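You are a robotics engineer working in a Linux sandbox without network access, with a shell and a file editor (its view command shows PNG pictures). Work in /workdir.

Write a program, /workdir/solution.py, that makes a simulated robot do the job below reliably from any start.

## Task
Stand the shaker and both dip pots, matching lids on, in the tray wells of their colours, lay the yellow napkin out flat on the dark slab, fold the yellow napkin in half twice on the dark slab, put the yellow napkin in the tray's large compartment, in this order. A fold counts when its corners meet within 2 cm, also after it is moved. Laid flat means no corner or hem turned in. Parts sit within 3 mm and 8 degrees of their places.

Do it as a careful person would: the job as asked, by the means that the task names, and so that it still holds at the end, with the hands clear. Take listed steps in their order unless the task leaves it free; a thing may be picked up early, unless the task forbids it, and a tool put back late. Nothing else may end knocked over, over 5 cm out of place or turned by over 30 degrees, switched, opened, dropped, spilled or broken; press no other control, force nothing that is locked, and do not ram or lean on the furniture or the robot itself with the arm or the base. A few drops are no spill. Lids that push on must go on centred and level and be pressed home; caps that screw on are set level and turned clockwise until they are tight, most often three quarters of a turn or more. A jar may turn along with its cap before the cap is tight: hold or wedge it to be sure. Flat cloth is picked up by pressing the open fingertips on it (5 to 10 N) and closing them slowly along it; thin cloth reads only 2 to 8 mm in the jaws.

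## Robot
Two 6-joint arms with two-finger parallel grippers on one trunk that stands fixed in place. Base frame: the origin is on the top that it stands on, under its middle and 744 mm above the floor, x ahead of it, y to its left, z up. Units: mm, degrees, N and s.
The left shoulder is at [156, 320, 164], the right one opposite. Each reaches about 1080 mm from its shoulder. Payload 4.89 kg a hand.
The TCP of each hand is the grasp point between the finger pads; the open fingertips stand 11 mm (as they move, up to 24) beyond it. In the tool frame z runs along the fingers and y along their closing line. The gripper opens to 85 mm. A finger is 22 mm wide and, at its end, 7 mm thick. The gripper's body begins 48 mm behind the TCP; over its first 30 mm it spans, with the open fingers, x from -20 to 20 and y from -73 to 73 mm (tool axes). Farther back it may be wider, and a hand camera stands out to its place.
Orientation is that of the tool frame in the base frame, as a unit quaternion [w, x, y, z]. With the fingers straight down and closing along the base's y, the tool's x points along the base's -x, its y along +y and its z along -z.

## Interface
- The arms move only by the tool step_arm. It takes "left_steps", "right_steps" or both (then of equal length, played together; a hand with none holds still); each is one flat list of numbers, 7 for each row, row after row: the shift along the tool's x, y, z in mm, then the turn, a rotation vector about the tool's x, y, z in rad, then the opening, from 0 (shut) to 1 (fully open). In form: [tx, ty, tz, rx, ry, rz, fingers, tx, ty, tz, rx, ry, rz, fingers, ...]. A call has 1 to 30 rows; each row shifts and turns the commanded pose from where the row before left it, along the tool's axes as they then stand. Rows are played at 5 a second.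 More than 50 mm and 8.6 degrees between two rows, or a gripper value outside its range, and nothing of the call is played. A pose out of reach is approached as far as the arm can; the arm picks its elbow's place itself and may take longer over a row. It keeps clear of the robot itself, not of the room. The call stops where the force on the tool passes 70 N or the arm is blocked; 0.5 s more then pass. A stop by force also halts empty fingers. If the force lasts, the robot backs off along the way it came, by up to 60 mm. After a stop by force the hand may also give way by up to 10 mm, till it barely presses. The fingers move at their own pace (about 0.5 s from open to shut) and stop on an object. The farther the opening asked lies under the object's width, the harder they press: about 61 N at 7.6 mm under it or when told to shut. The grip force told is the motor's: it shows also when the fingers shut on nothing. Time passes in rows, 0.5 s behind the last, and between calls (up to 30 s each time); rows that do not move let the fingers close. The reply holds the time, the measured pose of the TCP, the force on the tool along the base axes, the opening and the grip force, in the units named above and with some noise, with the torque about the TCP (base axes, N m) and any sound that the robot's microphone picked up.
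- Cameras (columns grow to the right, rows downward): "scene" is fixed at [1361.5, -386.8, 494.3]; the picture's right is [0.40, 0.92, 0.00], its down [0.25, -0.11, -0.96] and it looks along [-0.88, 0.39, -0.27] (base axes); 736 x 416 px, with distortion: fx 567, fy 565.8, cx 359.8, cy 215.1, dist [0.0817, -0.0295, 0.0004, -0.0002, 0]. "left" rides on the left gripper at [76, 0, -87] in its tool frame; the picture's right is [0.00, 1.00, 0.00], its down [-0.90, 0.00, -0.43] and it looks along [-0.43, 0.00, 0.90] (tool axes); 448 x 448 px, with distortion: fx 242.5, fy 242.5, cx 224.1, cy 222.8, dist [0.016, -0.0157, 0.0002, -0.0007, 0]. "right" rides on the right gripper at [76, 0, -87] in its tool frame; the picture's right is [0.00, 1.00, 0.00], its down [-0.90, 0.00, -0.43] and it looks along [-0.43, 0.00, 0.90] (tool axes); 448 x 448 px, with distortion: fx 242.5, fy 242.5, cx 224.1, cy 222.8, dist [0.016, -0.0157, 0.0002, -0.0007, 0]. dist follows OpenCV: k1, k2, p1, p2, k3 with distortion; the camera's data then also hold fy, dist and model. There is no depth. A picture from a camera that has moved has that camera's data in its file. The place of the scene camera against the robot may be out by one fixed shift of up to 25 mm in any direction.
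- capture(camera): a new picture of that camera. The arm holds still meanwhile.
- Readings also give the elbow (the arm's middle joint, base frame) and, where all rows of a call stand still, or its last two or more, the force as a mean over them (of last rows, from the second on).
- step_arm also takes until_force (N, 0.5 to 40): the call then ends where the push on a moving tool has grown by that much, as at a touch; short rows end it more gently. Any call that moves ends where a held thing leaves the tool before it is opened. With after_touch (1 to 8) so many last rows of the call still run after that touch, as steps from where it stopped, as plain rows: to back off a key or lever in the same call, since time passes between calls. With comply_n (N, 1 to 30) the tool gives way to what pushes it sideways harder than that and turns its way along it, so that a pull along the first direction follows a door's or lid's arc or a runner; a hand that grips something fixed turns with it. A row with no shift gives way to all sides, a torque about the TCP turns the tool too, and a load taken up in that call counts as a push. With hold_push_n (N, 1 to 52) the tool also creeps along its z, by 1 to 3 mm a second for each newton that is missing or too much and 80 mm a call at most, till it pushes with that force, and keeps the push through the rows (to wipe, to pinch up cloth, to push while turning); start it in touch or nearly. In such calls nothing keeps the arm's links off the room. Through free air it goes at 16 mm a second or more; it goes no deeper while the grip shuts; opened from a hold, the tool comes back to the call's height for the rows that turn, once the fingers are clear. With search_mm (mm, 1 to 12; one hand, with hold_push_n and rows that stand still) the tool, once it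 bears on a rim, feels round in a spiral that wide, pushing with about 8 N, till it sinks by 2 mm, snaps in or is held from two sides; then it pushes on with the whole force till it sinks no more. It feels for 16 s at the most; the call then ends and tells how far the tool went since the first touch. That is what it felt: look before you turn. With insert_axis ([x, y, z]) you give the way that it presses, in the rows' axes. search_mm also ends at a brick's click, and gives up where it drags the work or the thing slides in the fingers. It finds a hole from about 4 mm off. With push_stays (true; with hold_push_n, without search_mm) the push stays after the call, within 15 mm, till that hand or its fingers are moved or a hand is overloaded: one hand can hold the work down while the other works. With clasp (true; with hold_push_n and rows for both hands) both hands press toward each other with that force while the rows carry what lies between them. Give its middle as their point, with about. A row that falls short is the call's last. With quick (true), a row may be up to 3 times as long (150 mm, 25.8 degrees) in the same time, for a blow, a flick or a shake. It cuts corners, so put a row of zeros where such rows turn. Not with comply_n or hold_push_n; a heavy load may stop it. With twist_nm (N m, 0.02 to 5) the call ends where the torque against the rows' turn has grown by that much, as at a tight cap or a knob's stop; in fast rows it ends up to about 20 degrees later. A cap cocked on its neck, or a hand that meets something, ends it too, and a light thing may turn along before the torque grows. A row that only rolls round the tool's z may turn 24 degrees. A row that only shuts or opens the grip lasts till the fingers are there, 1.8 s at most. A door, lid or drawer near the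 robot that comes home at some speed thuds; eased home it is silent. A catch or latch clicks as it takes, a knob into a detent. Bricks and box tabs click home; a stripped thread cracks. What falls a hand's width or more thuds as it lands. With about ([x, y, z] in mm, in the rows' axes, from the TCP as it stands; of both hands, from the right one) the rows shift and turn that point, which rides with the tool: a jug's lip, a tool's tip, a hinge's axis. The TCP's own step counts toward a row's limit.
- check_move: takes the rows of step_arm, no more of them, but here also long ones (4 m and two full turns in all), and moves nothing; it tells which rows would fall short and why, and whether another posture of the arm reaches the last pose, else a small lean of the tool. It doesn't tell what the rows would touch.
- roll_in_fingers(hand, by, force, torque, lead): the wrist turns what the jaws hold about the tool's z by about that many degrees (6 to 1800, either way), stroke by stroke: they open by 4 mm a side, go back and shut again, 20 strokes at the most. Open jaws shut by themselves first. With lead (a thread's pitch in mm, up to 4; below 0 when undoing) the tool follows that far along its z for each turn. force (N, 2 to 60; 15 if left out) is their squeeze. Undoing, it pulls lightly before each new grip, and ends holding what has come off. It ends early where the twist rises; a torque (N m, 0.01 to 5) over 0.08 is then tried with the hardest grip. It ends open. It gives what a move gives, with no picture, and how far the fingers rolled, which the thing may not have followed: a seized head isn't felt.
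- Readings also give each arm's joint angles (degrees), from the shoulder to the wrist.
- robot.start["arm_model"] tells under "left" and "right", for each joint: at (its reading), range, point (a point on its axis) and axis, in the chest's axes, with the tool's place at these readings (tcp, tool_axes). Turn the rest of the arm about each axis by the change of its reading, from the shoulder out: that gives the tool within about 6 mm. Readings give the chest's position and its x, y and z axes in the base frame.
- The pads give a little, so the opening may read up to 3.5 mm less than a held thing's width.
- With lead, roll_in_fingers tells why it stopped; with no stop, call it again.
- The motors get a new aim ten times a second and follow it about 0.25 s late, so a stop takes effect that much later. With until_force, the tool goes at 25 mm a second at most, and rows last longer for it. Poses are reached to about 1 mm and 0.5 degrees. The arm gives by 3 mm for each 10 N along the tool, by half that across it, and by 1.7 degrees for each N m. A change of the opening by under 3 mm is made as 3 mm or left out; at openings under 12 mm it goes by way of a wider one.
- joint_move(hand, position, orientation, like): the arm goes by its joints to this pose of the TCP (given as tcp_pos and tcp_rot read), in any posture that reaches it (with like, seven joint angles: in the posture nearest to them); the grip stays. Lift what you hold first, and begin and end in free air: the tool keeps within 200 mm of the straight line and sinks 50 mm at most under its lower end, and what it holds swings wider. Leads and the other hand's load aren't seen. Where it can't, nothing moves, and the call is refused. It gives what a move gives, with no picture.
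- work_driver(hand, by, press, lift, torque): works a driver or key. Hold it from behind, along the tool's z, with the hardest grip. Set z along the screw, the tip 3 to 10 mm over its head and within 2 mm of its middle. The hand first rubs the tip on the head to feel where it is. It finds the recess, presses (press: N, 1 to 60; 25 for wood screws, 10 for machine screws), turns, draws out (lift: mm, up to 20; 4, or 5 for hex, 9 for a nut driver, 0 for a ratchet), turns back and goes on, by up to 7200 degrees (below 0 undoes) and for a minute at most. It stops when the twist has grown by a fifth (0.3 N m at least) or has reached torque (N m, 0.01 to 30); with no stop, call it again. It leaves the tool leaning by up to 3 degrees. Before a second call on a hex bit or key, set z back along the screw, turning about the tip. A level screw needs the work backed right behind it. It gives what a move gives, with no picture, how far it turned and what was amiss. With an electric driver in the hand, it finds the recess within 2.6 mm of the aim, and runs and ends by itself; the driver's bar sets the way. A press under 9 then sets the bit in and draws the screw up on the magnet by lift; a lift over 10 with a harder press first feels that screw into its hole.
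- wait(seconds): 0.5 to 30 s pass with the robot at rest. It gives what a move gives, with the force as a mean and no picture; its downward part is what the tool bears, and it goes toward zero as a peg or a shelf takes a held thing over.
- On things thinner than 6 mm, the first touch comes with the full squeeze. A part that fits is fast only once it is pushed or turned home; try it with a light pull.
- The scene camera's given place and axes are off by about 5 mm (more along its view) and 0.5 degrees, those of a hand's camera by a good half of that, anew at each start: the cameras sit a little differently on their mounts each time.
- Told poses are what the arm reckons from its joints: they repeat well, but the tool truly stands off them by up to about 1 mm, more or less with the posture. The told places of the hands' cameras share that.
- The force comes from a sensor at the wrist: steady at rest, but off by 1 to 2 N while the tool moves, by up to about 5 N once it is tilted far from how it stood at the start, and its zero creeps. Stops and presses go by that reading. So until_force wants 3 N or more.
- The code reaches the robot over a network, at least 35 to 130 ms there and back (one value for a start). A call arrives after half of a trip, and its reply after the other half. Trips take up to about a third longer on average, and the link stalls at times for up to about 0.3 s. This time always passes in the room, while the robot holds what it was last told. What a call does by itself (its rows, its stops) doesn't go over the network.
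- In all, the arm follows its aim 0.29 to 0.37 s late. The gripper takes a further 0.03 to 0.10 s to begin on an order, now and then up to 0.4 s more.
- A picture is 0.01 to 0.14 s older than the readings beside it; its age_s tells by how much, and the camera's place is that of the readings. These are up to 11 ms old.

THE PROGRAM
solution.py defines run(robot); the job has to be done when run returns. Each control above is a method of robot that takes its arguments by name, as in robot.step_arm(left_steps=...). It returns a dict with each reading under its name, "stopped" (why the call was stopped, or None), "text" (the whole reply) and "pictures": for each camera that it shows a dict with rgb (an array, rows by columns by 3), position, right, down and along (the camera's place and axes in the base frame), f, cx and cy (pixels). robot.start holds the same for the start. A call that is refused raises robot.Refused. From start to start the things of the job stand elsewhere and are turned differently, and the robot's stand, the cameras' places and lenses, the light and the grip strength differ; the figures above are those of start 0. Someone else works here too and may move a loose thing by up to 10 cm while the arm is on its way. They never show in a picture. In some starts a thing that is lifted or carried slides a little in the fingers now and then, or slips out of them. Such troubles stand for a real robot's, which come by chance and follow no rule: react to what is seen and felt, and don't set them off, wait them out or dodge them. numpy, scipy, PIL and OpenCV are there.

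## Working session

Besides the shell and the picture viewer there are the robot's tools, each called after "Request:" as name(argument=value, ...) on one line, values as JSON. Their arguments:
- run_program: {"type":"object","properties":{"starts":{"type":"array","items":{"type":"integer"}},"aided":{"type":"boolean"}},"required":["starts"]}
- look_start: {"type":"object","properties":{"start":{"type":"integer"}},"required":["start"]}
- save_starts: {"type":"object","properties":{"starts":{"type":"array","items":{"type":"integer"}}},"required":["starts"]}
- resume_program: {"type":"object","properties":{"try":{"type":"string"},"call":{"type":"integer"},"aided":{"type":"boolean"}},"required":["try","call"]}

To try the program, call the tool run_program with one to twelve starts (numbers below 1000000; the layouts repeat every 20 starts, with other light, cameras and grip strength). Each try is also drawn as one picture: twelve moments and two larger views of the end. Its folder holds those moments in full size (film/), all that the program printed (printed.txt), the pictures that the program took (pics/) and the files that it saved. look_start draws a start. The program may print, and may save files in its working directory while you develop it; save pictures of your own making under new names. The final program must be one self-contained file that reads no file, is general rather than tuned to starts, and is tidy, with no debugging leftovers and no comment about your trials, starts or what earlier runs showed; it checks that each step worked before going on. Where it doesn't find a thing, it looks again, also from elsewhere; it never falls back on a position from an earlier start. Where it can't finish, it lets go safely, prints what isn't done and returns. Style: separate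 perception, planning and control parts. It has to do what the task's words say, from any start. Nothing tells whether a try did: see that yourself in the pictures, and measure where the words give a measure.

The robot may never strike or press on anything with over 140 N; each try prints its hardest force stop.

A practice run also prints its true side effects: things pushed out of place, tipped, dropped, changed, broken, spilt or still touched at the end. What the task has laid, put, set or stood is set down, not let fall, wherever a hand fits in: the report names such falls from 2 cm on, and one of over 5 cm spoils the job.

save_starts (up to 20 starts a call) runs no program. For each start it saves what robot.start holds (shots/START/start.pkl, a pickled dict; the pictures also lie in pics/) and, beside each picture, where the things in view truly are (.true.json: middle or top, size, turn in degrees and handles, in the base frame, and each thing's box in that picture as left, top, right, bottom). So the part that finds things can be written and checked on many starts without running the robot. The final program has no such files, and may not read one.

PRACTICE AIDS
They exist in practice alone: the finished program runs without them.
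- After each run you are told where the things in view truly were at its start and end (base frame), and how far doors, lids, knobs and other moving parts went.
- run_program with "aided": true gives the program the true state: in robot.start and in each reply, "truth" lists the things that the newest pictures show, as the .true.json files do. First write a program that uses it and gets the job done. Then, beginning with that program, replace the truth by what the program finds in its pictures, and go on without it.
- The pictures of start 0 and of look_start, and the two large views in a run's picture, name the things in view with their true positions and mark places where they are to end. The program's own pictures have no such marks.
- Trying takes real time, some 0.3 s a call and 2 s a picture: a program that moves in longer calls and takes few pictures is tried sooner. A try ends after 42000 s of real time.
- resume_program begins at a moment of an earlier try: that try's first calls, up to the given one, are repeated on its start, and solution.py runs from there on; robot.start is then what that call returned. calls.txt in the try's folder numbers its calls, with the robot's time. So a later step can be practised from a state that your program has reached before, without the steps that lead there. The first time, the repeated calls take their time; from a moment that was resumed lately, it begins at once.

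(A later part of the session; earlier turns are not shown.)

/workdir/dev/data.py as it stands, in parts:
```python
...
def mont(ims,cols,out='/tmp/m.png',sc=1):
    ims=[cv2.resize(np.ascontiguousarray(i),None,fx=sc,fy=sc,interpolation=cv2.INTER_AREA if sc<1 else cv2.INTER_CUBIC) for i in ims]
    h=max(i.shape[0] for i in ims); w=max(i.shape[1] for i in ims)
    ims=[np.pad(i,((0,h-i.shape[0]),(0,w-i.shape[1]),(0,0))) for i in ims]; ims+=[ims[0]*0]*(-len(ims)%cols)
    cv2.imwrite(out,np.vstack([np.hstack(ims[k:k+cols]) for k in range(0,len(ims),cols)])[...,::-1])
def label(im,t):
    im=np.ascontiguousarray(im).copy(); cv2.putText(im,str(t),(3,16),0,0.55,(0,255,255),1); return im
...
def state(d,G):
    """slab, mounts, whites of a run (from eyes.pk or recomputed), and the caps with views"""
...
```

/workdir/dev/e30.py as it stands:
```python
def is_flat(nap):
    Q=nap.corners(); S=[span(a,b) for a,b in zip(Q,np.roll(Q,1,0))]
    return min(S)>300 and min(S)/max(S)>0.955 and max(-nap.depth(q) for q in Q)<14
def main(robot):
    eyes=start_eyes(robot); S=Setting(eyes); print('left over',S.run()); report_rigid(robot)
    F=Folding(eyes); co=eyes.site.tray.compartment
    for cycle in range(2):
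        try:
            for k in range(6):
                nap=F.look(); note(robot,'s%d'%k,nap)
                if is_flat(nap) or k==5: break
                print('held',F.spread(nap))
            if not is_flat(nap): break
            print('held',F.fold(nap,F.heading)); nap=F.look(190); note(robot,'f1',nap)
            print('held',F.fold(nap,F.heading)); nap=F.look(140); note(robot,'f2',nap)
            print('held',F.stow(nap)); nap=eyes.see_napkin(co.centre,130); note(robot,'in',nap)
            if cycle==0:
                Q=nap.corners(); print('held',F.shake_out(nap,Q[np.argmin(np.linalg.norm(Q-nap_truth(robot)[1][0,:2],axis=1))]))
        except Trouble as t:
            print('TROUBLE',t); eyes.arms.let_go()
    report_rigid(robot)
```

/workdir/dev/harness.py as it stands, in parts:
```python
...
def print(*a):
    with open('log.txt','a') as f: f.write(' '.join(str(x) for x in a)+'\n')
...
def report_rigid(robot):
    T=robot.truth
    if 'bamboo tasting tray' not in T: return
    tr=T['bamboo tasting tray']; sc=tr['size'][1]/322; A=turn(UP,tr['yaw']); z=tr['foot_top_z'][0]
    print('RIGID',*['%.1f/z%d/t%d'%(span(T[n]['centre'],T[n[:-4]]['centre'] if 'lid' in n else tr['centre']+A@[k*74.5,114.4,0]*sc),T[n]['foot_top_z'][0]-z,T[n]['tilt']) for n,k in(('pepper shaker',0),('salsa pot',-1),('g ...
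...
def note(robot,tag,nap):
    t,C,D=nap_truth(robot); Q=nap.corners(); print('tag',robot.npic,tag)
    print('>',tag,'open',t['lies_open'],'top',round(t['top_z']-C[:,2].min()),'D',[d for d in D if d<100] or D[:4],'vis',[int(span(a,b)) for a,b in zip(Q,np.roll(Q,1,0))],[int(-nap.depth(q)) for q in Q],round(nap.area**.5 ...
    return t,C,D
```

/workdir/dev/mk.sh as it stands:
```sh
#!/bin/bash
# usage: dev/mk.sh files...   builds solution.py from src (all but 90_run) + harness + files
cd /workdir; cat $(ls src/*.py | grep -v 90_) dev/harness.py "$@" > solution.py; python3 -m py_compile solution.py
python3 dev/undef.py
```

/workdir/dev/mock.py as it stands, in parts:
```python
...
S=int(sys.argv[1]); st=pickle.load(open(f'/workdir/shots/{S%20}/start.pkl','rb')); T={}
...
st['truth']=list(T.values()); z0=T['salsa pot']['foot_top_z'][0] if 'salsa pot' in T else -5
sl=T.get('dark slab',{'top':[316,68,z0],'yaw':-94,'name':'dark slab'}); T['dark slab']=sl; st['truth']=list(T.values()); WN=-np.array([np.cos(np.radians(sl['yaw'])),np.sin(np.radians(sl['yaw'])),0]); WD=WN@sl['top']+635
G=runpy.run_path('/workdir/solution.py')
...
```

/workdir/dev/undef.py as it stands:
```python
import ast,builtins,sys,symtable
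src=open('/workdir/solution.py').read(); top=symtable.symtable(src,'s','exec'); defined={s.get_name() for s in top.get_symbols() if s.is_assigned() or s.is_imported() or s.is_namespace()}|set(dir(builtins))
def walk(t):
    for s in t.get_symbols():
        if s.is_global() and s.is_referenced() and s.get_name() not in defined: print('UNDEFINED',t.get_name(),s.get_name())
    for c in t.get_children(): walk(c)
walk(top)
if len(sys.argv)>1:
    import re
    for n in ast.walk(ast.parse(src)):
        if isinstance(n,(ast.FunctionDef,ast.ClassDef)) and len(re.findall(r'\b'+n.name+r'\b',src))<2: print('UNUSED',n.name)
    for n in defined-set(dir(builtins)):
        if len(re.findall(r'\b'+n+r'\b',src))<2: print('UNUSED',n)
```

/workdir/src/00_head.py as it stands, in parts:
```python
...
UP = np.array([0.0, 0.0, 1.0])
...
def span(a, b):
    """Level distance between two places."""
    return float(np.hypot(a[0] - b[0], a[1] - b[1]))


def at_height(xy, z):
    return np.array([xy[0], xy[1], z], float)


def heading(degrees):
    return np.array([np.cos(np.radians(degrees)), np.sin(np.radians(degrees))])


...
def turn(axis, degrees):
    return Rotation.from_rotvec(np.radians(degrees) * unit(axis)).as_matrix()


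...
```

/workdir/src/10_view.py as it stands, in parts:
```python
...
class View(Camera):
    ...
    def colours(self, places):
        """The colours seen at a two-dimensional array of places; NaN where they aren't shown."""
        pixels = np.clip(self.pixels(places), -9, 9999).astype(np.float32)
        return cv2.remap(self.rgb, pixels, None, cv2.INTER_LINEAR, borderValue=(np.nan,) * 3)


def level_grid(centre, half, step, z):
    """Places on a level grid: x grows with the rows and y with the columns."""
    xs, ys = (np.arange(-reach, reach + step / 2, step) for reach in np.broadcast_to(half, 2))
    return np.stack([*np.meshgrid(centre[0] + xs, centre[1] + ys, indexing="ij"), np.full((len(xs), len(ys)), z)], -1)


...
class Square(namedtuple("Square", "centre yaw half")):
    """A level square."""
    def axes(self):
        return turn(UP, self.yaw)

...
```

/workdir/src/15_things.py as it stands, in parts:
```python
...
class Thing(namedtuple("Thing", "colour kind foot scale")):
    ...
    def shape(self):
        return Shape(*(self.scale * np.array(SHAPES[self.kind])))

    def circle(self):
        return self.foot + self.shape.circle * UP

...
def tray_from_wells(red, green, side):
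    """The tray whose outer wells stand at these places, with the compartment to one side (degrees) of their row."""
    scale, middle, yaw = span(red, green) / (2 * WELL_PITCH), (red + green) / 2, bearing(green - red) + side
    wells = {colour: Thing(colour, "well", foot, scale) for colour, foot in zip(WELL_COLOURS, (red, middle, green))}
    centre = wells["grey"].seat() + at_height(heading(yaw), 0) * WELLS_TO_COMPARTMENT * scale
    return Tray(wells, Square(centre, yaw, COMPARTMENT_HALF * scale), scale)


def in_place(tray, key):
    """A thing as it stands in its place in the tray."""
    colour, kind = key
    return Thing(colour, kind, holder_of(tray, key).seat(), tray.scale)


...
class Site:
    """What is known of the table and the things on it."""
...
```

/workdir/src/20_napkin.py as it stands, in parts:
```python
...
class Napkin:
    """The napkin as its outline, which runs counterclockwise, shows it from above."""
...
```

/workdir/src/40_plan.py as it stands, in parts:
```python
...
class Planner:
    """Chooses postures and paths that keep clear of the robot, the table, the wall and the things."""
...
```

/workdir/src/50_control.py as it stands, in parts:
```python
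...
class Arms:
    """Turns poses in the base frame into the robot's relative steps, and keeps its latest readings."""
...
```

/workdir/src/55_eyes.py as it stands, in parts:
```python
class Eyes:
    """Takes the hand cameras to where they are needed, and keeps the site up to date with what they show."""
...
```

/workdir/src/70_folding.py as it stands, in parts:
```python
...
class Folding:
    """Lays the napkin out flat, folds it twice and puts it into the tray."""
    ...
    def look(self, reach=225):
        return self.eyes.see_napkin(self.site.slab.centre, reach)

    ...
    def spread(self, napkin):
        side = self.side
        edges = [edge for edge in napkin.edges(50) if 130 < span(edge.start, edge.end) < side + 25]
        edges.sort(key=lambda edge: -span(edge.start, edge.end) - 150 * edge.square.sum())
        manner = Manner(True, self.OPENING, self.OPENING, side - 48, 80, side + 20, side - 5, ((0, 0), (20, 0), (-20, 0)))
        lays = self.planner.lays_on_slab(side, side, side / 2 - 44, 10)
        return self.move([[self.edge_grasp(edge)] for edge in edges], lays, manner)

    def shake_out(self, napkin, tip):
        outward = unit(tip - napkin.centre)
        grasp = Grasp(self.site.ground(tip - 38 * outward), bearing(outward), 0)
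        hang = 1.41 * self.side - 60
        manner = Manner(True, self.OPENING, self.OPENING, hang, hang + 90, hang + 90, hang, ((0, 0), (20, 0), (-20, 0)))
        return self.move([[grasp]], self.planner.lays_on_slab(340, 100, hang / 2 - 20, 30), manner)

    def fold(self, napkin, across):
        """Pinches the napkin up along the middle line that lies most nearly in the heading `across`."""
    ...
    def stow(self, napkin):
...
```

```bash
cd /workdir && cat > dev/e_mock.py <<'EOF'
def rect(c,yaw,d,w):
    C=[c[:2]+turn(UP,yaw)[:2,:2]@[a*d/2,b*w/2] for a,b in((1,-1),(1,1),(-1,1),(-1,-1),(1,-1))]
    return Napkin(np.vstack([np.linspace(p,q,int(span(p,q)),endpoint=False) for p,q in zip(C,C[1:])]))
def true_site(T):
    sl=T['dark slab']; S=np.array(sl['top'],float); site=Site(); site.level=S[2]; site.slab=Square(S,sl['yaw']+90,210); n=site.slab.axes()[:,1]; site.wall=(n,n@S+636)
    tr=T['bamboo tasting tray']; sc=tr['size'][1]/322; A=turn(UP,tr['yaw']); site.tray=tray_from_wells(*[at_height(tr['centre'],S[2])+A@[k*74.5,114.4,0]*sc for k in(-1,1)],-90)
    site.seated=list(Eyes.THINGS); site.things={k:in_place(site.tray,k) for k in site.seated}; return site
def main(robot):
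    eyes=Eyes(Arms(robot,Planner(true_site(robot.truth)))); F=Folding(eyes); sl=eyes.site.slab; c=sl.centre
    try: nap=F.look(); note(robot,'s',nap); F.spread(nap)
    except Trouble as t: print(t)
    F.spread(rect(c,sl.yaw,324,324)); F.fold(rect(c,sl.yaw,324,324),F.heading); F.fold(rect(c,F.heading,162,324),F.heading); F.stow(rect(c,F.heading,165,165))
    co=eyes.site.tray.compartment; F.shake_out(rect(co.centre,co.yaw,165,165),co.centre[:2]+116*heading(co.yaw+45))
EOF
dev/mk.sh dev/e_mock.py; python3 dev/mock.py 3 runs/021_start303/cap001.pk; grep -v "^  #" /tmp/mock/000_start3/log.txt; tail -2 /tmp/mock/000_start3/log.txt
```

```text
LOW left 23.299999999999976 [214.37451923 187.60020764  13.52706767]
LOW left 23.499999999999975 [214.37451923 187.60020764  13.52706767]
LOW left 23.699999999999974 [214.37451923 187.60020764  13.52706767]
LOW left 24.499999999999975 [214.37451923 187.60020764  11.52706767]
LOW right 24.499999999999975 [362.59215704 214.36582224  13.59146024]
LOW left 24.699999999999974 [214.37451923 187.60020764  11.52706767]
LOW right 24.699999999999974 [362.59215704 214.36582224  13.59146024]
LOW left 24.899999999999974 [214.37451923 187.60020764  11.52706767]
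LOW right 24.899999999999974 [362.59215704 214.36582224  13.59146024]
LOW left 25.699999999999974 [214.37451923 187.60020764   9.52706767]
LOW right 25.699999999999974 [362.59215704 214.36582224  11.59146024]
LOW left 25.899999999999974 [214.37451923 187.60020764   9.52706767]
LOW right 25.899999999999974 [362.59215704 214.36582224  11.59146024]
LOW left 26.099999999999973 [214.37451923 187.60020764   9.52706767]
LOW right 26.099999999999973 [362.59215704 214.36582224  11.59146024]
LOW left 26.899999999999974 [214.37451923 187.60020764   7.52706767]
LOW right 26.899999999999974 [362.59215704 214.36582224   9.59146024]
LOW left 27.099999999999973 [214.37451923 187.60020764   7.52706767]
LOW right 27.099999999999973 [362.59215704 214.36582224   9.59146024]
LOW left 27.299999999999972 [214.37451923 187.60020764   7.52706767]
LOW right 27.299999999999972 [362.59215704 214.36582224   9.59146024]
LOW left 28.099999999999973 [214.37451923 187.60020764   5.52706767]
LOW right 28.099999999999973 [362.59215704 214.36582224   7.59146024]
LOW left 28.299999999999972 [214.37451923 187.60020764   5.52706767]
LOW right 28.299999999999972 [362.59215704 214.36582224   7.59146024]
LOW left 28.49999999999997 [214.37451923 187.60020764   5.52706767]
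LOW right 28.49999999999997 [362.59215704 214.36582224   7.59146024]
LOW left 29.299999999999972 [214.37451923 187.60020764   6.59082707]
LOW right 29.299999999999972 [362.86309726 214.41474212   8.61897291]
LOW left 29.49999999999997 [214.37451923 187.60020764   6.70902256]
LOW right 29.49999999999997 [362.89320173 214.42017767   8.73314099]
LOW left 52.40000000000019 [224.86624444 176.0973247   14.71804511]
LOW left 52.60000000000019 [224.86624444 176.0973247   14.71804511]
LOW left 52.800000000000196 [224.86624444 176.0973247   14.71804511]
LOW left 53.6000000000002 [224.86624444 176.0973247   12.71804511]
LOW right 53.6000000000002 [409.5415821  166.41013849  14.77147798]
LOW left 53.8000000000002 [224.86624444 176.0973247   12.71804511]
LOW right 53.8000000000002 [409.5415821  166.41013849  14.77147798]
LOW left 54.000000000000206 [224.86624444 176.0973247   12.71804511]
LOW right 54.000000000000206 [409.5415821  166.41013849  14.77147798]
LOW left 54.80000000000021 [224.86624444 176.0973247   10.71804511]
LOW right 54.80000000000021 [409.5415821  166.41013849  12.77147798]
LOW left 55.00000000000021 [224.86624444 176.0973247   10.71804511]
LOW right 55.00000000000021 [409.5415821  166.41013849  12.77147798]
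LOW left 55.200000000000216 [224.86624444 176.0973247   10.71804511]
LOW right 55.200000000000216 [409.5415821  166.41013849  12.77147798]
LOW left 56.00000000000022 [224.86624444 176.0973247    8.71804511]
LOW right 56.00000000000022 [409.5415821  166.41013849  10.77147798]
LOW left 56.20000000000022 [224.86624444 176.0973247    8.71804511]
LOW right 56.20000000000022 [409.5415821  166.41013849  10.77147798]
LOW left 56.400000000000226 [224.86624444 176.0973247    8.71804511]
LOW right 56.400000000000226 [409.5415821  166.41013849  10.77147798]
LOW left 57.20000000000023 [224.86624444 176.0973247    6.71804511]
LOW right 57.20000000000023 [409.5415821  166.41013849   8.77147798]
LOW left 57.40000000000023 [224.86624444 176.0973247    6.71804511]
LOW right 57.40000000000023 [409.5415821  166.41013849   8.77147798]
LOW left 57.600000000000236 [224.86624444 176.0973247    6.71804511]
LOW right 57.600000000000236 [409.5415821  166.41013849   8.77147798]
LOW left 58.40000000000024 [224.86624444 176.0973247    4.71804511]
LOW right 58.40000000000024 [409.5415821  166.41013849   6.77147798]
LOW left 58.60000000000024 [224.86624444 176.0973247    4.71804511]
LOW right 58.60000000000024 [409.5415821  166.41013849   6.77147798]
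LOW left 58.800000000000246 [224.86624444 176.0973247    4.71804511]
LOW right 58.800000000000246 [409.5415821  166.41013849   6.77147798]
LOW left 59.60000000000025 [225.35610899 185.44449715   4.88471178]
LOW right 59.60000000000025 [410.03144665 175.75731093   6.93814465]
LOW left 59.80000000000025 [225.59162079 189.93833005   4.67637845]
LOW right 59.80000000000025 [410.26695845 180.25114384   6.72981132]
LOW left 60.000000000000256 [225.8271326  194.43216296   4.46804511]
LOW right 60.000000000000256 [410.50247026 184.74497675   6.52147798]
LOW left 60.20000000000026 [226.0626444  198.92599587   4.14699248]
LOW right 60.20000000000026 [410.73798206 189.23880965   6.20042535]
LOW left 60.40000000000026 [226.2981562  203.41982877   3.53609023]
LOW right 60.40000000000026 [410.97349386 193.73264256   5.5895231 ]
LOW left 61.200000000000266 [226.2981562  203.41982877  13.53609023]
LOW left 82.30000000000041 [440.71963633 -88.57500548  13.51315789]
LOW left 82.50000000000041 [440.71963633 -88.57500548  13.51315789]
LOW left 82.70000000000041 [440.71963633 -88.57500548  13.51315789]
LOW left 83.50000000000041 [440.71963633 -88.57500548  11.51315789]
LOW right 83.50000000000041 [142.98183831 -72.94303322  13.59873379]
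LOW left 83.70000000000041 [440.71963633 -88.57500548  11.51315789]
LOW right 83.70000000000041 [142.98183831 -72.94303322  13.59873379]
LOW left 83.90000000000042 [440.71963633 -88.57500548  11.51315789]
LOW right 83.90000000000042 [142.98183831 -72.94303322  13.59873379]
LOW left 84.70000000000041 [440.71963633 -88.57500548   9.51315789]
LOW right 84.70000000000041 [142.98183831 -72.94303322  11.59873379]
LOW left 84.90000000000042 [440.71963633 -88.57500548   9.51315789]
LOW right 84.90000000000042 [142.98183831 -72.94303322  11.59873379]
LOW left 85.10000000000042 [440.71963633 -88.57500548   9.51315789]
LOW right 85.10000000000042 [142.98183831 -72.94303322  11.59873379]
LOW left 85.90000000000042 [440.71963633 -88.57500548   7.51315789]
LOW right 85.90000000000042 [142.98183831 -72.94303322   9.59873379]
LOW left 86.10000000000042 [440.71963633 -88.57500548   7.51315789]
LOW right 86.10000000000042 [142.98183831 -72.94303322   9.59873379]
LOW left 86.30000000000042 [440.71963633 -88.57500548   7.51315789]
LOW right 86.30000000000042 [142.98183831 -72.94303322   9.59873379]
LOW left 87.10000000000042 [440.71963633 -88.57500548   5.51315789]
LOW right 87.10000000000042 [142.98183831 -72.94303322   7.59873379]
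LOW left 87.30000000000042 [440.71963633 -88.57500548   5.51315789]
LOW right 87.30000000000042 [142.98183831 -72.94303322   7.59873379]
LOW left 87.50000000000043 [440.71963633 -88.57500548   5.51315789]
LOW right 87.50000000000043 [142.98183831 -72.94303322   7.59873379]
LOW left 88.30000000000042 [440.71963633 -88.57500548   6.57691729]
LOW right 88.30000000000042 [143.25678218 -72.95744242   8.62624647]
LOW left 88.50000000000043 [440.71963633 -88.57500548   6.69511278]
LOW right 88.50000000000043 [143.2873315  -72.95904344   8.74041454]
LOW left 111.40000000000059 [470.55733469 -73.09228257  14.70413534]
LOW left 111.60000000000059 [470.55733469 -73.09228257  14.70413534]
LOW left 111.8000000000006 [470.55733469 -73.09228257  14.70413534]
LOW left 112.60000000000059 [470.55733469 -73.09228257  12.70413534]
LOW right 112.60000000000059 [139.1390795  -55.7619097   14.77875154]
LOW left 112.8000000000006 [470.55733469 -73.09228257  12.70413534]
LOW right 112.8000000000006 [139.1390795  -55.7619097   14.77875154]
LOW left 113.0000000000006 [470.55733469 -73.09228257  12.70413534]
LOW right 113.0000000000006 [139.1390795  -55.7619097   14.77875154]
LOW left 113.8000000000006 [470.55733469 -73.09228257  10.70413534]
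LOW right 113.8000000000006 [139.1390795  -55.7619097   12.77875154]
LOW left 114.0000000000006 [470.55733469 -73.09228257  10.70413534]
LOW right 114.0000000000006 [139.1390795  -55.7619097   12.77875154]
LOW left 114.2000000000006 [470.55733469 -73.09228257  10.70413534]
LOW right 114.2000000000006 [139.1390795  -55.7619097   12.77875154]
LOW left 115.0000000000006 [470.55733469 -73.09228257   8.70413534]
LOW right 115.0000000000006 [139.1390795  -55.7619097   10.77875154]
LOW left 115.2000000000006 [470.55733469 -73.09228257   8.70413534]
LOW right 115.2000000000006 [139.1390795  -55.7619097   10.77875154]
LOW left 115.4000000000006 [470.55733469 -73.09228257   8.70413534]
LOW right 115.4000000000006 [139.1390795  -55.7619097   10.77875154]
LOW left 116.2000000000006 [470.55733469 -73.09228257   6.70413534]
LOW right 116.2000000000006 [139.1390795  -55.7619097    8.77875154]
LOW left 116.4000000000006 [470.55733469 -73.09228257   6.70413534]
LOW right 116.4000000000006 [139.1390795  -55.7619097    8.77875154]
LOW left 116.6000000000006 [470.55733469 -73.09228257   6.70413534]
LOW right 116.6000000000006 [139.1390795  -55.7619097    8.77875154]
LOW left 117.4000000000006 [470.55733469 -73.09228257   4.70413534]
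LOW right 117.4000000000006 [139.1390795  -55.7619097    6.77875154]
LOW left 117.6000000000006 [470.55733469 -73.09228257   4.70413534]
LOW right 117.6000000000006 [139.1390795  -55.7619097    6.77875154]
LOW left 117.80000000000061 [470.55733469 -73.09228257   4.70413534]
LOW right 117.80000000000061 [139.1390795  -55.7619097    6.77875154]
LOW left 118.6000000000006 [470.06747014 -82.43945502   4.87080201]
LOW right 118.6000000000006 [138.64921494 -65.10908215   6.9454182 ]
LOW left 118.80000000000061 [469.83195833 -86.93328792   4.66246867]
LOW right 118.80000000000061 [138.41370314 -69.60291505   6.73708487]
LOW left 119.00000000000061 [469.59644653 -91.42712083   4.45413534]
LOW right 119.00000000000061 [138.17819134 -74.09674796   6.52875154]
LOW left 119.20000000000061 [469.36093473 -95.92095374   4.13308271]
LOW right 119.20000000000061 [137.94267954 -78.59058087   6.20769891]
LOW left 119.40000000000062 [ 469.12542292 -100.41478664    3.52218045]
LOW right 119.40000000000062 [137.70716773 -83.08441377   5.59679665]
LOW left 120.20000000000061 [ 469.12542292 -100.41478664   13.52218045]
LOW left 137.90000000000035 [307.75248494 201.78194357  13.54924812]
LOW right 137.90000000000035 [292.25927058 -93.80063496  13.54400139]
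LOW left 138.10000000000034 [307.75248494 201.78194357  13.54924812]
LOW right 138.10000000000034 [292.25927058 -93.80063496  13.54400139]
LOW left 138.30000000000032 [307.75248494 201.78194357  13.54924812]
LOW right 138.30000000000032 [292.25927058 -93.80063496  13.54400139]
LOW left 139.1000000000003 [307.75248494 201.78194357  11.54924812]
LOW right 139.1000000000003 [292.25927058 -93.80063496  11.54400139]
LOW left 139.3000000000003 [307.75248494 201.78194357  11.54924812]
LOW right 139.3000000000003 [292.25927058 -93.80063496  11.54400139]
LOW left 139.50000000000028 [307.75248494 201.78194357  11.54924812]
LOW right 139.50000000000028 [292.25927058 -93.80063496  11.54400139]
LOW left 140.30000000000027 [307.75248494 201.78194357   9.54924812]
LOW right 140.30000000000027 [292.25927058 -93.80063496   9.54400139]
LOW left 140.50000000000026 [307.75248494 201.78194357   9.54924812]
LOW right 140.50000000000026 [292.25927058 -93.80063496   9.54400139]
LOW left 140.70000000000024 [307.75248494 201.78194357   9.54924812]
LOW right 140.70000000000024 [292.25927058 -93.80063496   9.54400139]
LOW left 141.50000000000023 [307.75248494 201.78194357   7.54924812]
LOW right 141.50000000000023 [292.25927058 -93.80063496   7.54400139]
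LOW left 141.70000000000022 [307.75248494 201.78194357   7.54924812]
LOW right 141.70000000000022 [292.25927058 -93.80063496   7.54400139]
LOW left 141.9000000000002 [307.75248494 201.78194357   7.54924812]
LOW right 141.9000000000002 [292.25927058 -93.80063496   7.54400139]
LOW left 142.7000000000002 [307.75248494 201.78194357   5.54924812]
LOW right 142.7000000000002 [292.25927058 -93.80063496   5.54400139]
LOW left 142.90000000000018 [307.75248494 201.78194357   5.54924812]
LOW right 142.90000000000018 [292.25927058 -93.80063496   5.54400139]
LOW left 143.10000000000016 [307.75248494 201.78194357   5.54924812]
LOW right 143.10000000000016 [292.25927058 -93.80063496   5.54400139]
LOW left 143.90000000000015 [307.75248494 201.78194357   6.61300752]
LOW right 143.90000000000015 [292.25927058 -93.80063496   6.60776079]
LOW left 144.10000000000014 [307.75248494 201.78194357   6.73120301]
LOW right 144.10000000000014 [292.25927058 -93.80063496   6.72595627]
LOW left 181.99999999999855 [235.27796536  57.36944024  13.61439153]
LOW right 181.99999999999855 [364.72303489  50.60151227  13.61738113]
LOW left 182.19999999999854 [235.27796536  57.36944024  13.61439153]
LOW right 182.19999999999854 [364.72303489  50.60151227  13.61738113]
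LOW left 182.39999999999853 [235.27796536  57.36944024  13.61439153]
LOW right 182.39999999999853 [364.72303489  50.60151227  13.61738113]
LOW left 183.1999999999985 [235.27796536  57.36944024  11.61439153]
LOW right 183.1999999999985 [364.72303489  50.60151227  11.61738113]
LOW left 183.3999999999985 [235.27796536  57.36944024  11.61439153]
LOW right 183.3999999999985 [364.72303489  50.60151227  11.61738113]
LOW left 183.5999999999985 [235.27796536  57.36944024  11.61439153]
LOW right 183.5999999999985 [364.72303489  50.60151227  11.61738113]
LOW left 184.39999999999847 [235.27796536  57.36944024   9.61439153]
LOW right 184.39999999999847 [364.72303489  50.60151227   9.61738113]
LOW left 184.59999999999846 [235.27796536  57.36944024   9.61439153]
LOW right 184.59999999999846 [364.72303489  50.60151227   9.61738113]
LOW left 184.79999999999845 [235.27796536  57.36944024   9.61439153]
LOW right 184.79999999999845 [364.72303489  50.60151227   9.61738113]
LOW left 185.59999999999843 [235.27796536  57.36944024   7.61439153]
LOW right 185.59999999999843 [364.72303489  50.60151227   7.61738113]
LOW left 185.79999999999842 [235.27796536  57.36944024   7.61439153]
LOW right 185.79999999999842 [364.72303489  50.60151227   7.61738113]
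LOW left 185.9999999999984 [235.27796536  57.36944024   7.61439153]
LOW right 185.9999999999984 [364.72303489  50.60151227   7.61738113]
LOW left 186.7999999999984 [235.00302148  57.38384944   8.6419042 ]
LOW right 186.7999999999984 [364.99797877  50.58710307   8.6448938 ]
LOW left 186.99999999999838 [234.97247216  57.38545046   8.75607228]
LOW right 186.99999999999838 [365.02852809  50.58550205   8.75906188]
LOW left 217.29999999999717 [296.58266199 -11.43159013  12.85256924]
LOW left 217.49999999999716 [296.58266199 -11.43159013  12.85256924]
LOW left 217.69999999999715 [296.58266199 -11.43159013  12.85256924]
LOW left 218.49999999999713 [296.58266199 -11.43159013  10.85256924]
LOW left 218.69999999999712 [296.58266199 -11.43159013  10.85256924]
LOW left 218.8999999999971 [296.58266199 -11.43159013  10.85256924]
LOW left 219.6999999999971 [296.58266199 -11.43159013   8.85256924]
LOW left 219.89999999999708 [296.58266199 -11.43159013   8.85256924]
LOW left 220.09999999999707 [296.58266199 -11.43159013   8.85256924]
LOW left 220.89999999999705 [296.58266199 -11.43159013   6.85256924]
LOW left 221.09999999999704 [296.58266199 -11.43159013   6.85256924]
LOW left 221.29999999999703 [296.58266199 -11.43159013   6.85256924]
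LOW left 222.099999999997 [296.58266199 -11.43159013   4.85256924]
LOW left 222.299999999997 [296.58266199 -11.43159013   4.85256924]
LOW left 222.499999999997 [296.58266199 -11.43159013   4.85256924]
LOW left 223.29999999999697 [296.58266199 -11.43159013   6.5023213 ]
LOW left 223.49999999999696 [296.58266199 -11.43159013   6.68562709]
LOW left 262.3999999999955 [443.15592854 465.38837447  14.07942742]
LOW left 262.5999999999955 [443.15592854 465.38837447  14.07942742]
LOW left 262.79999999999546 [443.15592854 465.38837447  14.07942742]
LOW left 263.5999999999955 [443.15592854 465.38837447  12.07942742]
LOW left 263.79999999999546 [443.15592854 465.38837447  12.07942742]
LOW left 263.99999999999545 [443.15592854 465.38837447  12.07942742]
LOW left 264.79999999999546 [443.15592854 465.38837447  13.14318681]
LOW left 264.99999999999545 [443.15592854 465.38837447  13.2613823 ]
LOW left 293.4999999999945 [490.12564569  44.02693534  14.69090175]
LOW left 293.6999999999945 [490.12564569  44.02693534  14.69090175]
LOW left 293.89999999999446 [490.12564569  44.02693534  14.69090175]
LOW left 294.6999999999945 [490.12564569  44.02693534  12.69090175]
LOW left 294.89999999999446 [490.12564569  44.02693534  12.69090175]
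LOW left 295.09999999999445 [490.12564569  44.02693534  12.69090175]
LOW left 295.89999999999446 [490.12564569  44.02693534  10.69090175]
LOW left 296.09999999999445 [490.12564569  44.02693534  10.69090175]
LOW left 296.29999999999444 [490.12564569  44.02693534  10.69090175]
LOW left 297.09999999999445 [490.12564569  44.02693534   8.69090175]
LOW left 297.29999999999444 [490.12564569  44.02693534   8.69090175]
LOW left 297.49999999999443 [490.12564569  44.02693534   8.69090175]
LOW left 298.29999999999444 [490.12564569  44.02693534   6.69090175]
LOW left 298.49999999999443 [490.12564569  44.02693534   6.69090175]
LOW left 298.6999999999944 [490.12564569  44.02693534   6.69090175]
LOW left 299.49999999999443 [490.12564569  44.02693534   4.69090175]
LOW left 299.6999999999944 [490.12564569  44.02693534   4.69090175]
LOW left 299.8999999999944 [490.12564569  44.02693534   4.69090175]
LOW left 300.6999999999944 [499.47281813  43.53707079   4.85756842]
LOW left 300.8999999999944 [503.96665104  43.30155899   4.64923509]
LOW left 301.0999999999944 [508.46048395  43.06604719   4.44090175]
LOW left 301.2999999999944 [512.95431685  42.83053538   4.11984912]
LOW left 301.4999999999944 [517.44814976  42.59502358   3.50894687]
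mock done 3 304
tag 1 s
> s open 0.44 top 26 D [80] vis [321, 277, 337, 179] [27, 178, 4, 0] 210
drape -260 76 87 (0, 0) [('l', 0), ('r', -15)]
taut 76 20
drape -93 148 -93 (0, 0) [('l', 0), ('r', -15)]
taut 148 20
drape -3 148 -3 (0, 35) [('l', 0), ('r', 0)]
drape -93 67 -93 (0, 35) [('r', -15), ('l', -15)]
drape -93 0 -99 (0, 35) [('l', 0)]
drape 36 0 -3 (0, 0) [('l', 0)]
real 4
  #185 t304.5 step L [490.2, 44.0, 163.5] F[0, 0, 0] w38.0 g0  
real 4
```

```bash
cd /workdir && sed -i "/print('LOW'/d" dev/mock.py && dev/mk.sh dev/e30.py && cat > dev/naps.py <<'EOF'
"""python3 dev/naps.py RUN [scale] [tag regex] [starts]: rectified pictures of the tagged captures -> /tmp/m.png"""
from t_meas import *
def tagged(d,pat='.'):
    s,C,view=state(d,G)
    for c in C:
        if c['tag'] and re.search(pat,c['tag']): yield s,c,view(c)
def shot(s,c,v,sc,half=None):
    T=c['truth']['yellow napkin']; half=half or (230 if c['tag'][0]=='s' else 190 if c['tag']=='f1' else 135); step=half/230/sc
    grid=level_grid(s.centre if half==230 else T['centre'],half,step,s.centre[2]+3+6*(c['tag']=='in')); im=np.nan_to_num(v.colours(grid)); im=(im*215/np.percentile(im[...,0],97)).clip(0,255).astype(np.uint8)
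    for k,p in enumerate(T['own_corners']): cv2.circle(im,tuple(int(round(x/step)) for x in (np.array(p)[:2]-grid[0,0,:2])[::-1]),2,[(255,0,0),(0,0,255),(0,255,0),(255,0,255)][k],-1)
    return im
if __name__=='__main__':
    a=sys.argv+[None]*4; sc=float(a[2] or .3); ims=[]
    for d in sorted(glob.glob('runs/%s_*'%a[1])):
        if a[4] and not re.search(a[4],d.split('start')[1]): continue
        ims+=[label(shot(s,c,v,sc),d.split('start')[1][-3:]+' '+c['tag']) for s,c,v in tagged(d,a[3] or '.')]
    mont(ims,int(1700//ims[0].shape[1]))
EOF
```

```text
(no output)
```

Request:
run_program(starts=[323,325,329,330,333,327,331,337], aided=true)

```text
start 323: the program ran to its end; ended at 536 s after 288 calls; force stops 0; side effects: none; picture: runs/022_start323/film.png
truly, at the start (base frame, mm): bamboo tasting tray middle [333.0, 426.0, 7.0], turned 80.0 degrees; salsa pot middle [157.0, -191.0, 18.0], turned -175.0 degrees; salsa pot lid middle [303.0, -176.0, 10.0], turned 78.0 degrees; guacamole pot middle [440.0, -232.0, 18.0], turned -1.0 degrees; guacamole pot lid middle [411.0, -432.0, 10.0], turned 34.0 degrees; pepper shaker middle [313.0, -323.0, 28.0], turned 124.0 degrees; yellow napkin middle [249.0, 75.0, 1.0], its own corners [[246.0, 177.0, -3.0], [375.0, 234.0, -4.0], [313.0, 133.0, -1.0], [217.0, -102.0, -3.0]], 44% lying open; dark slab top [300.0, 54.0, -4.0], turned -93.0 degrees; tray's large compartment top [380.0, 419.0, 2.0], turned 80.0 degrees
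truly, at the end (base frame, mm): bamboo tasting tray middle [332.0, 427.0, 7.0], turned 80.0 degrees; salsa pot middle [194.0, 367.0, 25.0], turned 149.0 degrees; salsa pot lid middle [194.0, 367.0, 54.0], turned 38.0 degrees; guacamole pot middle [222.0, 530.0, 25.0], turned -27.0 degrees; guacamole pot lid middle [222.0, 530.0, 54.0], turned -146.0 degrees; pepper shaker middle [208.0, 448.0, 34.0], turned 73.0 degrees; yellow napkin middle [305.0, 49.0, -3.0], its own corners [[446.0, -118.0, 2.0], [450.0, 171.0, 11.0], [164.0, 218.0, -4.0], [141.0, -101.0, -2.0]], 93% lying open; dark slab top [300.0, 54.0, -4.0], turned -93.0 degrees; tray's large compartment top [379.0, 419.0, 2.0], turned 80.0 degrees

start 325: the program ran to its end; ended at 592 s after 338 calls; force stops 0; side effects: none; picture: runs/022_start325/film.png
truly, at the start (base frame, mm): bamboo tasting tray middle [463.0, 421.0, 4.0], turned 165.0 degrees; salsa pot middle [7.0, -131.0, 16.0], turned -96.0 degrees; salsa pot lid middle [219.0, -428.0, 8.0], turned 159.0 degrees; guacamole pot middle [333.0, -335.0, 16.0], turned -44.0 degrees; guacamole pot lid middle [149.0, -209.0, 8.0], turned 102.0 degrees; pepper shaker middle [407.0, -252.0, 25.0], turned 47.0 degrees; yellow napkin middle [297.0, 36.0, -1.0], its own corners [[315.0, 137.0, -5.0], [452.0, 169.0, -6.0], [372.0, 81.0, -4.0], [227.0, -129.0, -5.0]], 43% lying open; dark slab top [318.0, 6.0, -6.0], turned -100.0 degrees; tray's large compartment top [475.0, 466.0, 0.0], turned 165.0 degrees
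truly, at the end (base frame, mm): bamboo tasting tray middle [463.0, 421.0, 4.0], turned 165.0 degrees; salsa pot middle [508.0, 284.0, 22.0], turned 164.0 degrees; salsa pot lid middle [509.0, 283.0, 50.0], turned 109.0 degrees; guacamole pot middle [355.0, 324.0, 22.0], turned 116.0 degrees; guacamole pot lid middle [356.0, 323.0, 50.0], turned 82.0 degrees; pepper shaker middle [433.0, 304.0, 31.0], turned 17.0 degrees; yellow napkin middle [471.0, 459.0, 15.0], its own corners [[348.0, 387.0, 4.0], [458.0, 434.0, 0.0], [450.0, 485.0, 1.0], [466.0, 590.0, 1.0]], 31% lying open; dark slab top [318.0, 6.0, -6.0], turned -100.0 degrees; tray's large compartment top [475.0, 466.0, 0.0], turned 165.0 degrees

start 329: the program ran to its end; ended at 805 s after 428 calls; force stops 0; side effects: none; picture: runs/022_start329/film.png
truly, at the start (base frame, mm): bamboo tasting tray middle [323.0, 432.0, 1.0], turned -102.0 degrees; salsa pot middle [409.0, -265.0, 12.0], turned -143.0 degrees; salsa pot lid middle [322.0, -407.0, 4.0], turned 134.0 degrees; guacamole pot middle [431.0, -389.0, 12.0], turned 157.0 degrees; guacamole pot lid middle [156.0, -314.0, 4.0], turned 41.0 degrees; pepper shaker middle [313.0, -288.0, 21.0], turned 127.0 degrees; yellow napkin middle [323.0, 13.0, -4.0], its own corners [[328.0, 116.0, -9.0], [461.0, 163.0, -9.0], [391.0, 68.0, -7.0], [277.0, -161.0, -8.0]], 43% lying open; dark slab top [313.0, 25.0, -10.0], turned -96.0 degrees; tray's large compartment top [278.0, 441.0, -3.0], turned -102.0 degrees
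truly, at the end (base frame, mm): bamboo tasting tray middle [324.0, 432.0, 1.0], turned -102.0 degrees; salsa pot middle [458.0, 486.0, 18.0], turned 107.0 degrees; salsa pot lid middle [459.0, 486.0, 46.0], turned -56.0 degrees; guacamole pot middle [426.0, 331.0, 18.0], turned -8.0 degrees; guacamole pot lid middle [426.0, 331.0, 46.0], turned -52.0 degrees; pepper shaker middle [442.0, 408.0, 27.0], turned 97.0 degrees; yellow napkin middle [382.0, 10.0, 3.0], its own corners [[448.0, 175.0, -9.0], [186.0, 4.0, -2.0], [381.0, 7.0, -9.0], [569.0, -48.0, -15.0]], 58% lying open; dark slab top [313.0, 25.0, -10.0], turned -96.0 degrees; tray's large compartment top [279.0, 441.0, -3.0], turned -102.0 degrees

start 330: the program ran to its end; ended at 686 s after 362 calls; force stops 0; side effects: none; picture: runs/022_start330/film.png
truly, at the start (base frame, mm): bamboo tasting tray middle [306.0, 363.0, 6.0], turned -110.0 degrees; salsa pot middle [396.0, -259.0, 17.0], turned 119.0 degrees; salsa pot lid middle [184.0, -294.0, 10.0], turned 80.0 degrees; guacamole pot middle [274.0, -501.0, 17.0], turned -17.0 degrees; guacamole pot lid middle [94.0, -301.0, 10.0], turned 21.0 degrees; pepper shaker middle [197.0, -217.0, 25.0], turned -144.0 degrees; yellow napkin middle [241.0, 12.0, 2.0], its own corners [[254.0, 113.0, -2.0], [391.0, 150.0, -3.0], [313.0, 59.0, 0.0], [179.0, -157.0, -2.0]], 43% lying open; dark slab top [268.0, 3.0, -3.0], turned -99.0 degrees; tray's large compartment top [266.0, 377.0, 3.0], turned -110.0 degrees
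truly, at the end (base frame, mm): bamboo tasting tray middle [301.0, 368.0, 6.0], turned -111.0 degrees; salsa pot middle [430.0, 396.0, 23.0], turned -102.0 degrees; salsa pot lid middle [431.0, 396.0, 49.0], turned -164.0 degrees; guacamole pot middle [378.0, 259.0, 23.0], turned -57.0 degrees; guacamole pot lid middle [378.0, 258.0, 49.0], turned -140.0 degrees; pepper shaker middle [406.0, 328.0, 31.0], turned -34.0 degrees; yellow napkin middle [253.0, 392.0, 7.0], its own corners [[182.0, 476.0, 3.0], [209.0, 478.0, 3.0], [231.0, 498.0, 3.0], [223.0, 496.0, 3.0]], 28% lying open; dark slab top [268.0, 3.0, -3.0], turned -99.0 degrees; tray's large compartment top [262.0, 383.0, 3.0], turned -111.0 degrees

start 333: the program ran to its end; ended at 578 s after 323 calls; force stops 0; side effects: none; picture: runs/022_start333/film.png
truly, at the start (base frame, mm): bamboo tasting tray middle [364.0, 396.0, 8.0], turned -101.0 degrees; salsa pot middle [449.0, -210.0, 19.0], turned -144.0 degrees; salsa pot lid middle [438.0, -312.0, 12.0], turned 104.0 degrees; guacamole pot middle [206.0, -325.0, 19.0], turned 92.0 degrees; guacamole pot lid middle [337.0, -356.0, 12.0], turned 180.0 degrees; pepper shaker middle [298.0, -212.0, 28.0], turned -28.0 degrees; yellow napkin middle [279.0, 48.0, 4.0], its own corners [[284.0, 149.0, 0.0], [417.0, 197.0, -1.0], [347.0, 100.0, 1.0], [229.0, -126.0, 0.0]], 43% lying open; dark slab top [303.0, 20.0, -1.0], turned -93.0 degrees; tray's large compartment top [321.0, 404.0, 4.0], turned -101.0 degrees
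truly, at the end (base frame, mm): bamboo tasting tray middle [364.0, 397.0, 8.0], turned -101.0 degrees; salsa pot middle [493.0, 449.0, 25.0], turned -15.0 degrees; salsa pot lid middle [493.0, 448.0, 52.0], turned -116.0 degrees; guacamole pot middle [462.0, 301.0, 25.0], turned -30.0 degrees; guacamole pot lid middle [462.0, 300.0, 52.0], turned -48.0 degrees; pepper shaker middle [478.0, 375.0, 34.0], turned 92.0 degrees; yellow napkin middle [332.0, 405.0, 13.0], its own corners [[405.0, 493.0, 5.0], [416.0, 460.0, 7.0], [404.0, 462.0, 10.0], [426.0, 456.0, 5.0]], 24% lying open; dark slab top [303.0, 20.0, -1.0], turned -93.0 degrees; tray's large compartment top [321.0, 406.0, 4.0], turned -101.0 degrees

start 327: the program ran to its end; ended at 818 s after 450 calls; force stops 0; side effects: none; picture: runs/022_start327/film.png
truly, at the start (base frame, mm): bamboo tasting tray middle [310.0, 315.0, 2.0], turned 177.0 degrees; salsa pot middle [309.0, -326.0, 13.0], turned 110.0 degrees; salsa pot lid middle [560.0, -298.0, 5.0], turned -119.0 degrees; guacamole pot middle [473.0, -299.0, 13.0], turned 88.0 degrees; guacamole pot lid middle [182.0, -310.0, 5.0], turned -81.0 degrees; pepper shaker middle [450.0, -438.0, 21.0], turned -66.0 degrees; yellow napkin middle [313.0, -40.0, -2.0], its own corners [[306.0, 61.0, -7.0], [433.0, 124.0, -7.0], [375.0, 20.0, -5.0], [283.0, -219.0, -6.0]], 44% lying open; dark slab top [324.0, -70.0, -8.0], turned -88.0 degrees; tray's large compartment top [313.0, 358.0, -2.0], turned 177.0 degrees; wooden rolling pin middle [91.0, -920.0, 171.0], turned -80.0 degrees
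truly, at the end (base frame, mm): bamboo tasting tray middle [310.0, 314.0, 2.0], turned 177.0 degrees; salsa pot middle [378.0, 196.0, 18.0], turned 60.0 degrees; salsa pot lid middle [378.0, 195.0, 45.0], turned -29.0 degrees; guacamole pot middle [228.0, 205.0, 18.0], turned -130.0 degrees; guacamole pot lid middle [230.0, 205.0, 45.0], turned 59.0 degrees; pepper shaker middle [304.0, 200.0, 27.0], turned 84.0 degrees; yellow napkin middle [340.0, -126.0, -5.0], its own corners [[503.0, 25.0, -1.0], [225.0, -36.0, -7.0], [176.0, -195.0, -7.0], [470.0, -202.0, -6.0]], 76% lying open; dark slab top [324.0, -70.0, -8.0], turned -88.0 degrees; tray's large compartment top [313.0, 358.0, -2.0], turned 177.0 degrees

start 331: the program ran to its end; ended at 715 s after 398 calls; force stops 0; side effects: none; picture: runs/022_start331/film.png
truly, at the start (base frame, mm): bamboo tasting tray middle [334.0, 465.0, 5.0], turned 174.0 degrees; salsa pot middle [438.0, -195.0, 16.0], turned 172.0 degrees; salsa pot lid middle [189.0, -321.0, 9.0], turned 140.0 degrees; guacamole pot middle [287.0, -283.0, 16.0], turned 73.0 degrees; guacamole pot lid middle [249.0, -433.0, 9.0], turned 157.0 degrees; pepper shaker middle [76.0, -198.0, 25.0], turned 138.0 degrees; yellow napkin middle [251.0, 64.0, 1.0], its own corners [[278.0, 162.0, -3.0], [419.0, 180.0, -4.0], [329.0, 101.0, -2.0], [168.0, -95.0, -3.0]], 43% lying open; dark slab top [282.0, 66.0, -5.0], turned -95.0 degrees; tray's large compartment top [339.0, 507.0, 1.0], turned 174.0 degrees
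truly, at the end (base frame, mm): bamboo tasting tray middle [335.0, 464.0, 5.0], turned 174.0 degrees; salsa pot middle [398.0, 342.0, 22.0], turned -48.0 degrees; salsa pot lid middle [400.0, 343.0, 48.0], turned -90.0 degrees; guacamole pot middle [239.0, -352.0, 23.0], turned -179.0 degrees; guacamole pot lid middle [249.0, -433.0, 9.0], turned 157.0 degrees; pepper shaker middle [322.0, 351.0, 30.0], turned 111.0 degrees; yellow napkin middle [319.0, 57.0, -2.0], its own corners [[366.0, -96.0, -4.0], [452.0, 199.0, -4.0], [178.0, 222.0, -3.0], [167.0, -102.0, -4.0]], 82% lying open; dark slab top [282.0, 66.0, -5.0], turned -95.0 degrees; tray's large compartment top [340.0, 507.0, 1.0], turned 174.0 degrees

start 337: the program ran to its end; ended at 553 s after 313 calls; force stops 0; side effects: none; picture: runs/022_start337/film.png
truly, at the start (base frame, mm): bamboo tasting tray middle [309.0, 521.0, 10.0], turned -163.0 degrees; salsa pot middle [453.0, -133.0, 22.0], turned 13.0 degrees; salsa pot lid middle [322.0, -253.0, 14.0], turned -34.0 degrees; guacamole pot middle [422.0, -266.0, 22.0], turned 103.0 degrees; guacamole pot lid middle [316.0, -126.0, 14.0], turned -119.0 degrees; pepper shaker middle [215.0, -125.0, 32.0], turned 0.0 degrees; yellow napkin middle [300.0, 144.0, 5.0], its own corners [[304.0, 246.0, 1.0], [436.0, 295.0, 0.0], [368.0, 197.0, 2.0], [252.0, -30.0, 1.0]], 43% lying open; dark slab top [324.0, 117.0, 0.0], turned -93.0 degrees; tray's large compartment top [295.0, 567.0, 6.0], turned -163.0 degrees
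truly, at the end (base frame, mm): bamboo tasting tray middle [309.0, 521.0, 10.0], turned -163.0 degrees; salsa pot middle [424.0, 426.0, 29.0], turned 3.0 degrees; salsa pot lid middle [425.0, 425.0, 58.0], turned 76.0 degrees; guacamole pot middle [267.0, 378.0, 29.0], turned -145.0 degrees; guacamole pot lid middle [266.0, 378.0, 58.0], turned 2.0 degrees; pepper shaker middle [344.0, 401.0, 38.0], turned 160.0 degrees; yellow napkin middle [365.0, 88.0, 3.0], its own corners [[478.0, 84.0, 0.0], [479.0, 164.0, 0.0], [226.0, 255.0, 0.0], [206.0, -69.0, 1.0]], 78% lying open; dark slab top [324.0, 117.0, 0.0], turned -93.0 degrees; tray's large compartment top [295.0, 567.0, 6.0], turned -163.0 degrees
```

```bash
cd /workdir && python3 dev/naps.py 022 0.28 2>&1 | tail -3; for d in runs/022_*; do echo -n "${d#*start}: "; grep -E "TROUBLE|RIGID|left over|: |^real" $d/log.txt | grep -v "^  #" | cut -c1-150 | tr '\n' '|'; echo; done
```

```text
323: left over []|RIGID 1.1/z6/t0 1.7/z6/t0 1.5/z6/t0 0.0/z44/t0 0.0/z44/t0|RIGID 1.1/z6/t0 1.7/z6/t0 1.5/z6/t0 0.0/z44/t0 0.0/z44/t0|real 1349|
325: left over []|RIGID 1.5/z6/t0 0.8/z6/t0 0.2/z6/t0 1.4/z42/t0 1.4/z42/t0|TROUBLE the napkin isn't to be seen|RIGID 1.5/z6/t0 0.8/z6/t0 0.2/z6/t0 1.4/z42/t0 1.4/z42/t0|real 1439|
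327: left over []|RIGID 0.2/z6/t0 0.4/z6/t0 2.1/z6/t0 1.0/z40/t0 1.0/z40/t0|RIGID 0.2/z6/t0 0.4/z6/t0 2.1/z6/t0 1.0/z40/t0 2.0/z40/t0|real 2425|
329: left over []|RIGID 1.1/z7/t0 2.2/z6/t0 1.1/z6/t0 1.0/z43/t0 0.0/z43/t0|   check left hand would fall short: row 19 (row 19: the arm would meet the other arm; short by 11.0 mm and 0.0 degrees; another posture of the arm re|TROUBLE the napkin isn't to be seen|RIGID 1.1/z7/t0 2.2/z6/t0 1.1/z6/t0 1.0/z43/t0 0.0/z43/t0|real 2073|
330: left over []|RIGID 2.3/z6/t0 1.5/z6/t0 0.6/z6/t0 0.0/z39/t0 1.4/z39/t0|TROUBLE the napkin isn't to be seen|RIGID 1.2/z6/t0 0.8/z6/t0 1.8/z6/t0 1.0/z39/t0 1.0/z39/t0|real 1810|
331:    check right hand would fall short: row 1, 2, 3 (row 1: the arm would meet the other arm; short by 8.0 mm and 0.0 degrees; no clear posture reaches |green pot: a move stopped in row 5 (right hand): the held thing left the tool; the commanded pose is now the measured one|green pot: it isn't to be seen|green pot: it isn't to be seen|green pot: it isn't to be seen|green pot: it isn't to be seen|left over [('green', 'pot'), ('green', 'lid')]|RIGID 1.1/z6/t0 1.7/z6/t0 710.7/z-8/t79 2.2/z40/t0 81.6/z0/t0|RIGID 1.1/z6/t0 1.7/z6/t0 710.7/z-8/t79 2.2/z40/t0 81.6/z0/t0|real 1544|
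333: green pot: the fingers didn't get round it|left over []|RIGID 0.8/z5/t0 0.5/z5/t0 1.7/z5/t0 1.0/z40/t0 0.0/z40/t0|TROUBLE the napkin isn't to be seen|RIGID 0.2/z5/t0 0.5/z5/t0 1.7/z5/t0 1.0/z40/t0 1.0/z40/t0|real 1350|
337: green pot: the fingers didn't get round it|left over []|RIGID 1.7/z6/t0 1.1/z6/t0 1.0/z6/t0 1.4/z44/t0 1.0/z44/t0|RIGID 1.7/z6/t0 1.1/z6/t0 1.0/z6/t0 1.4/z44/t0 1.0/z44/t0|real 1258|
```

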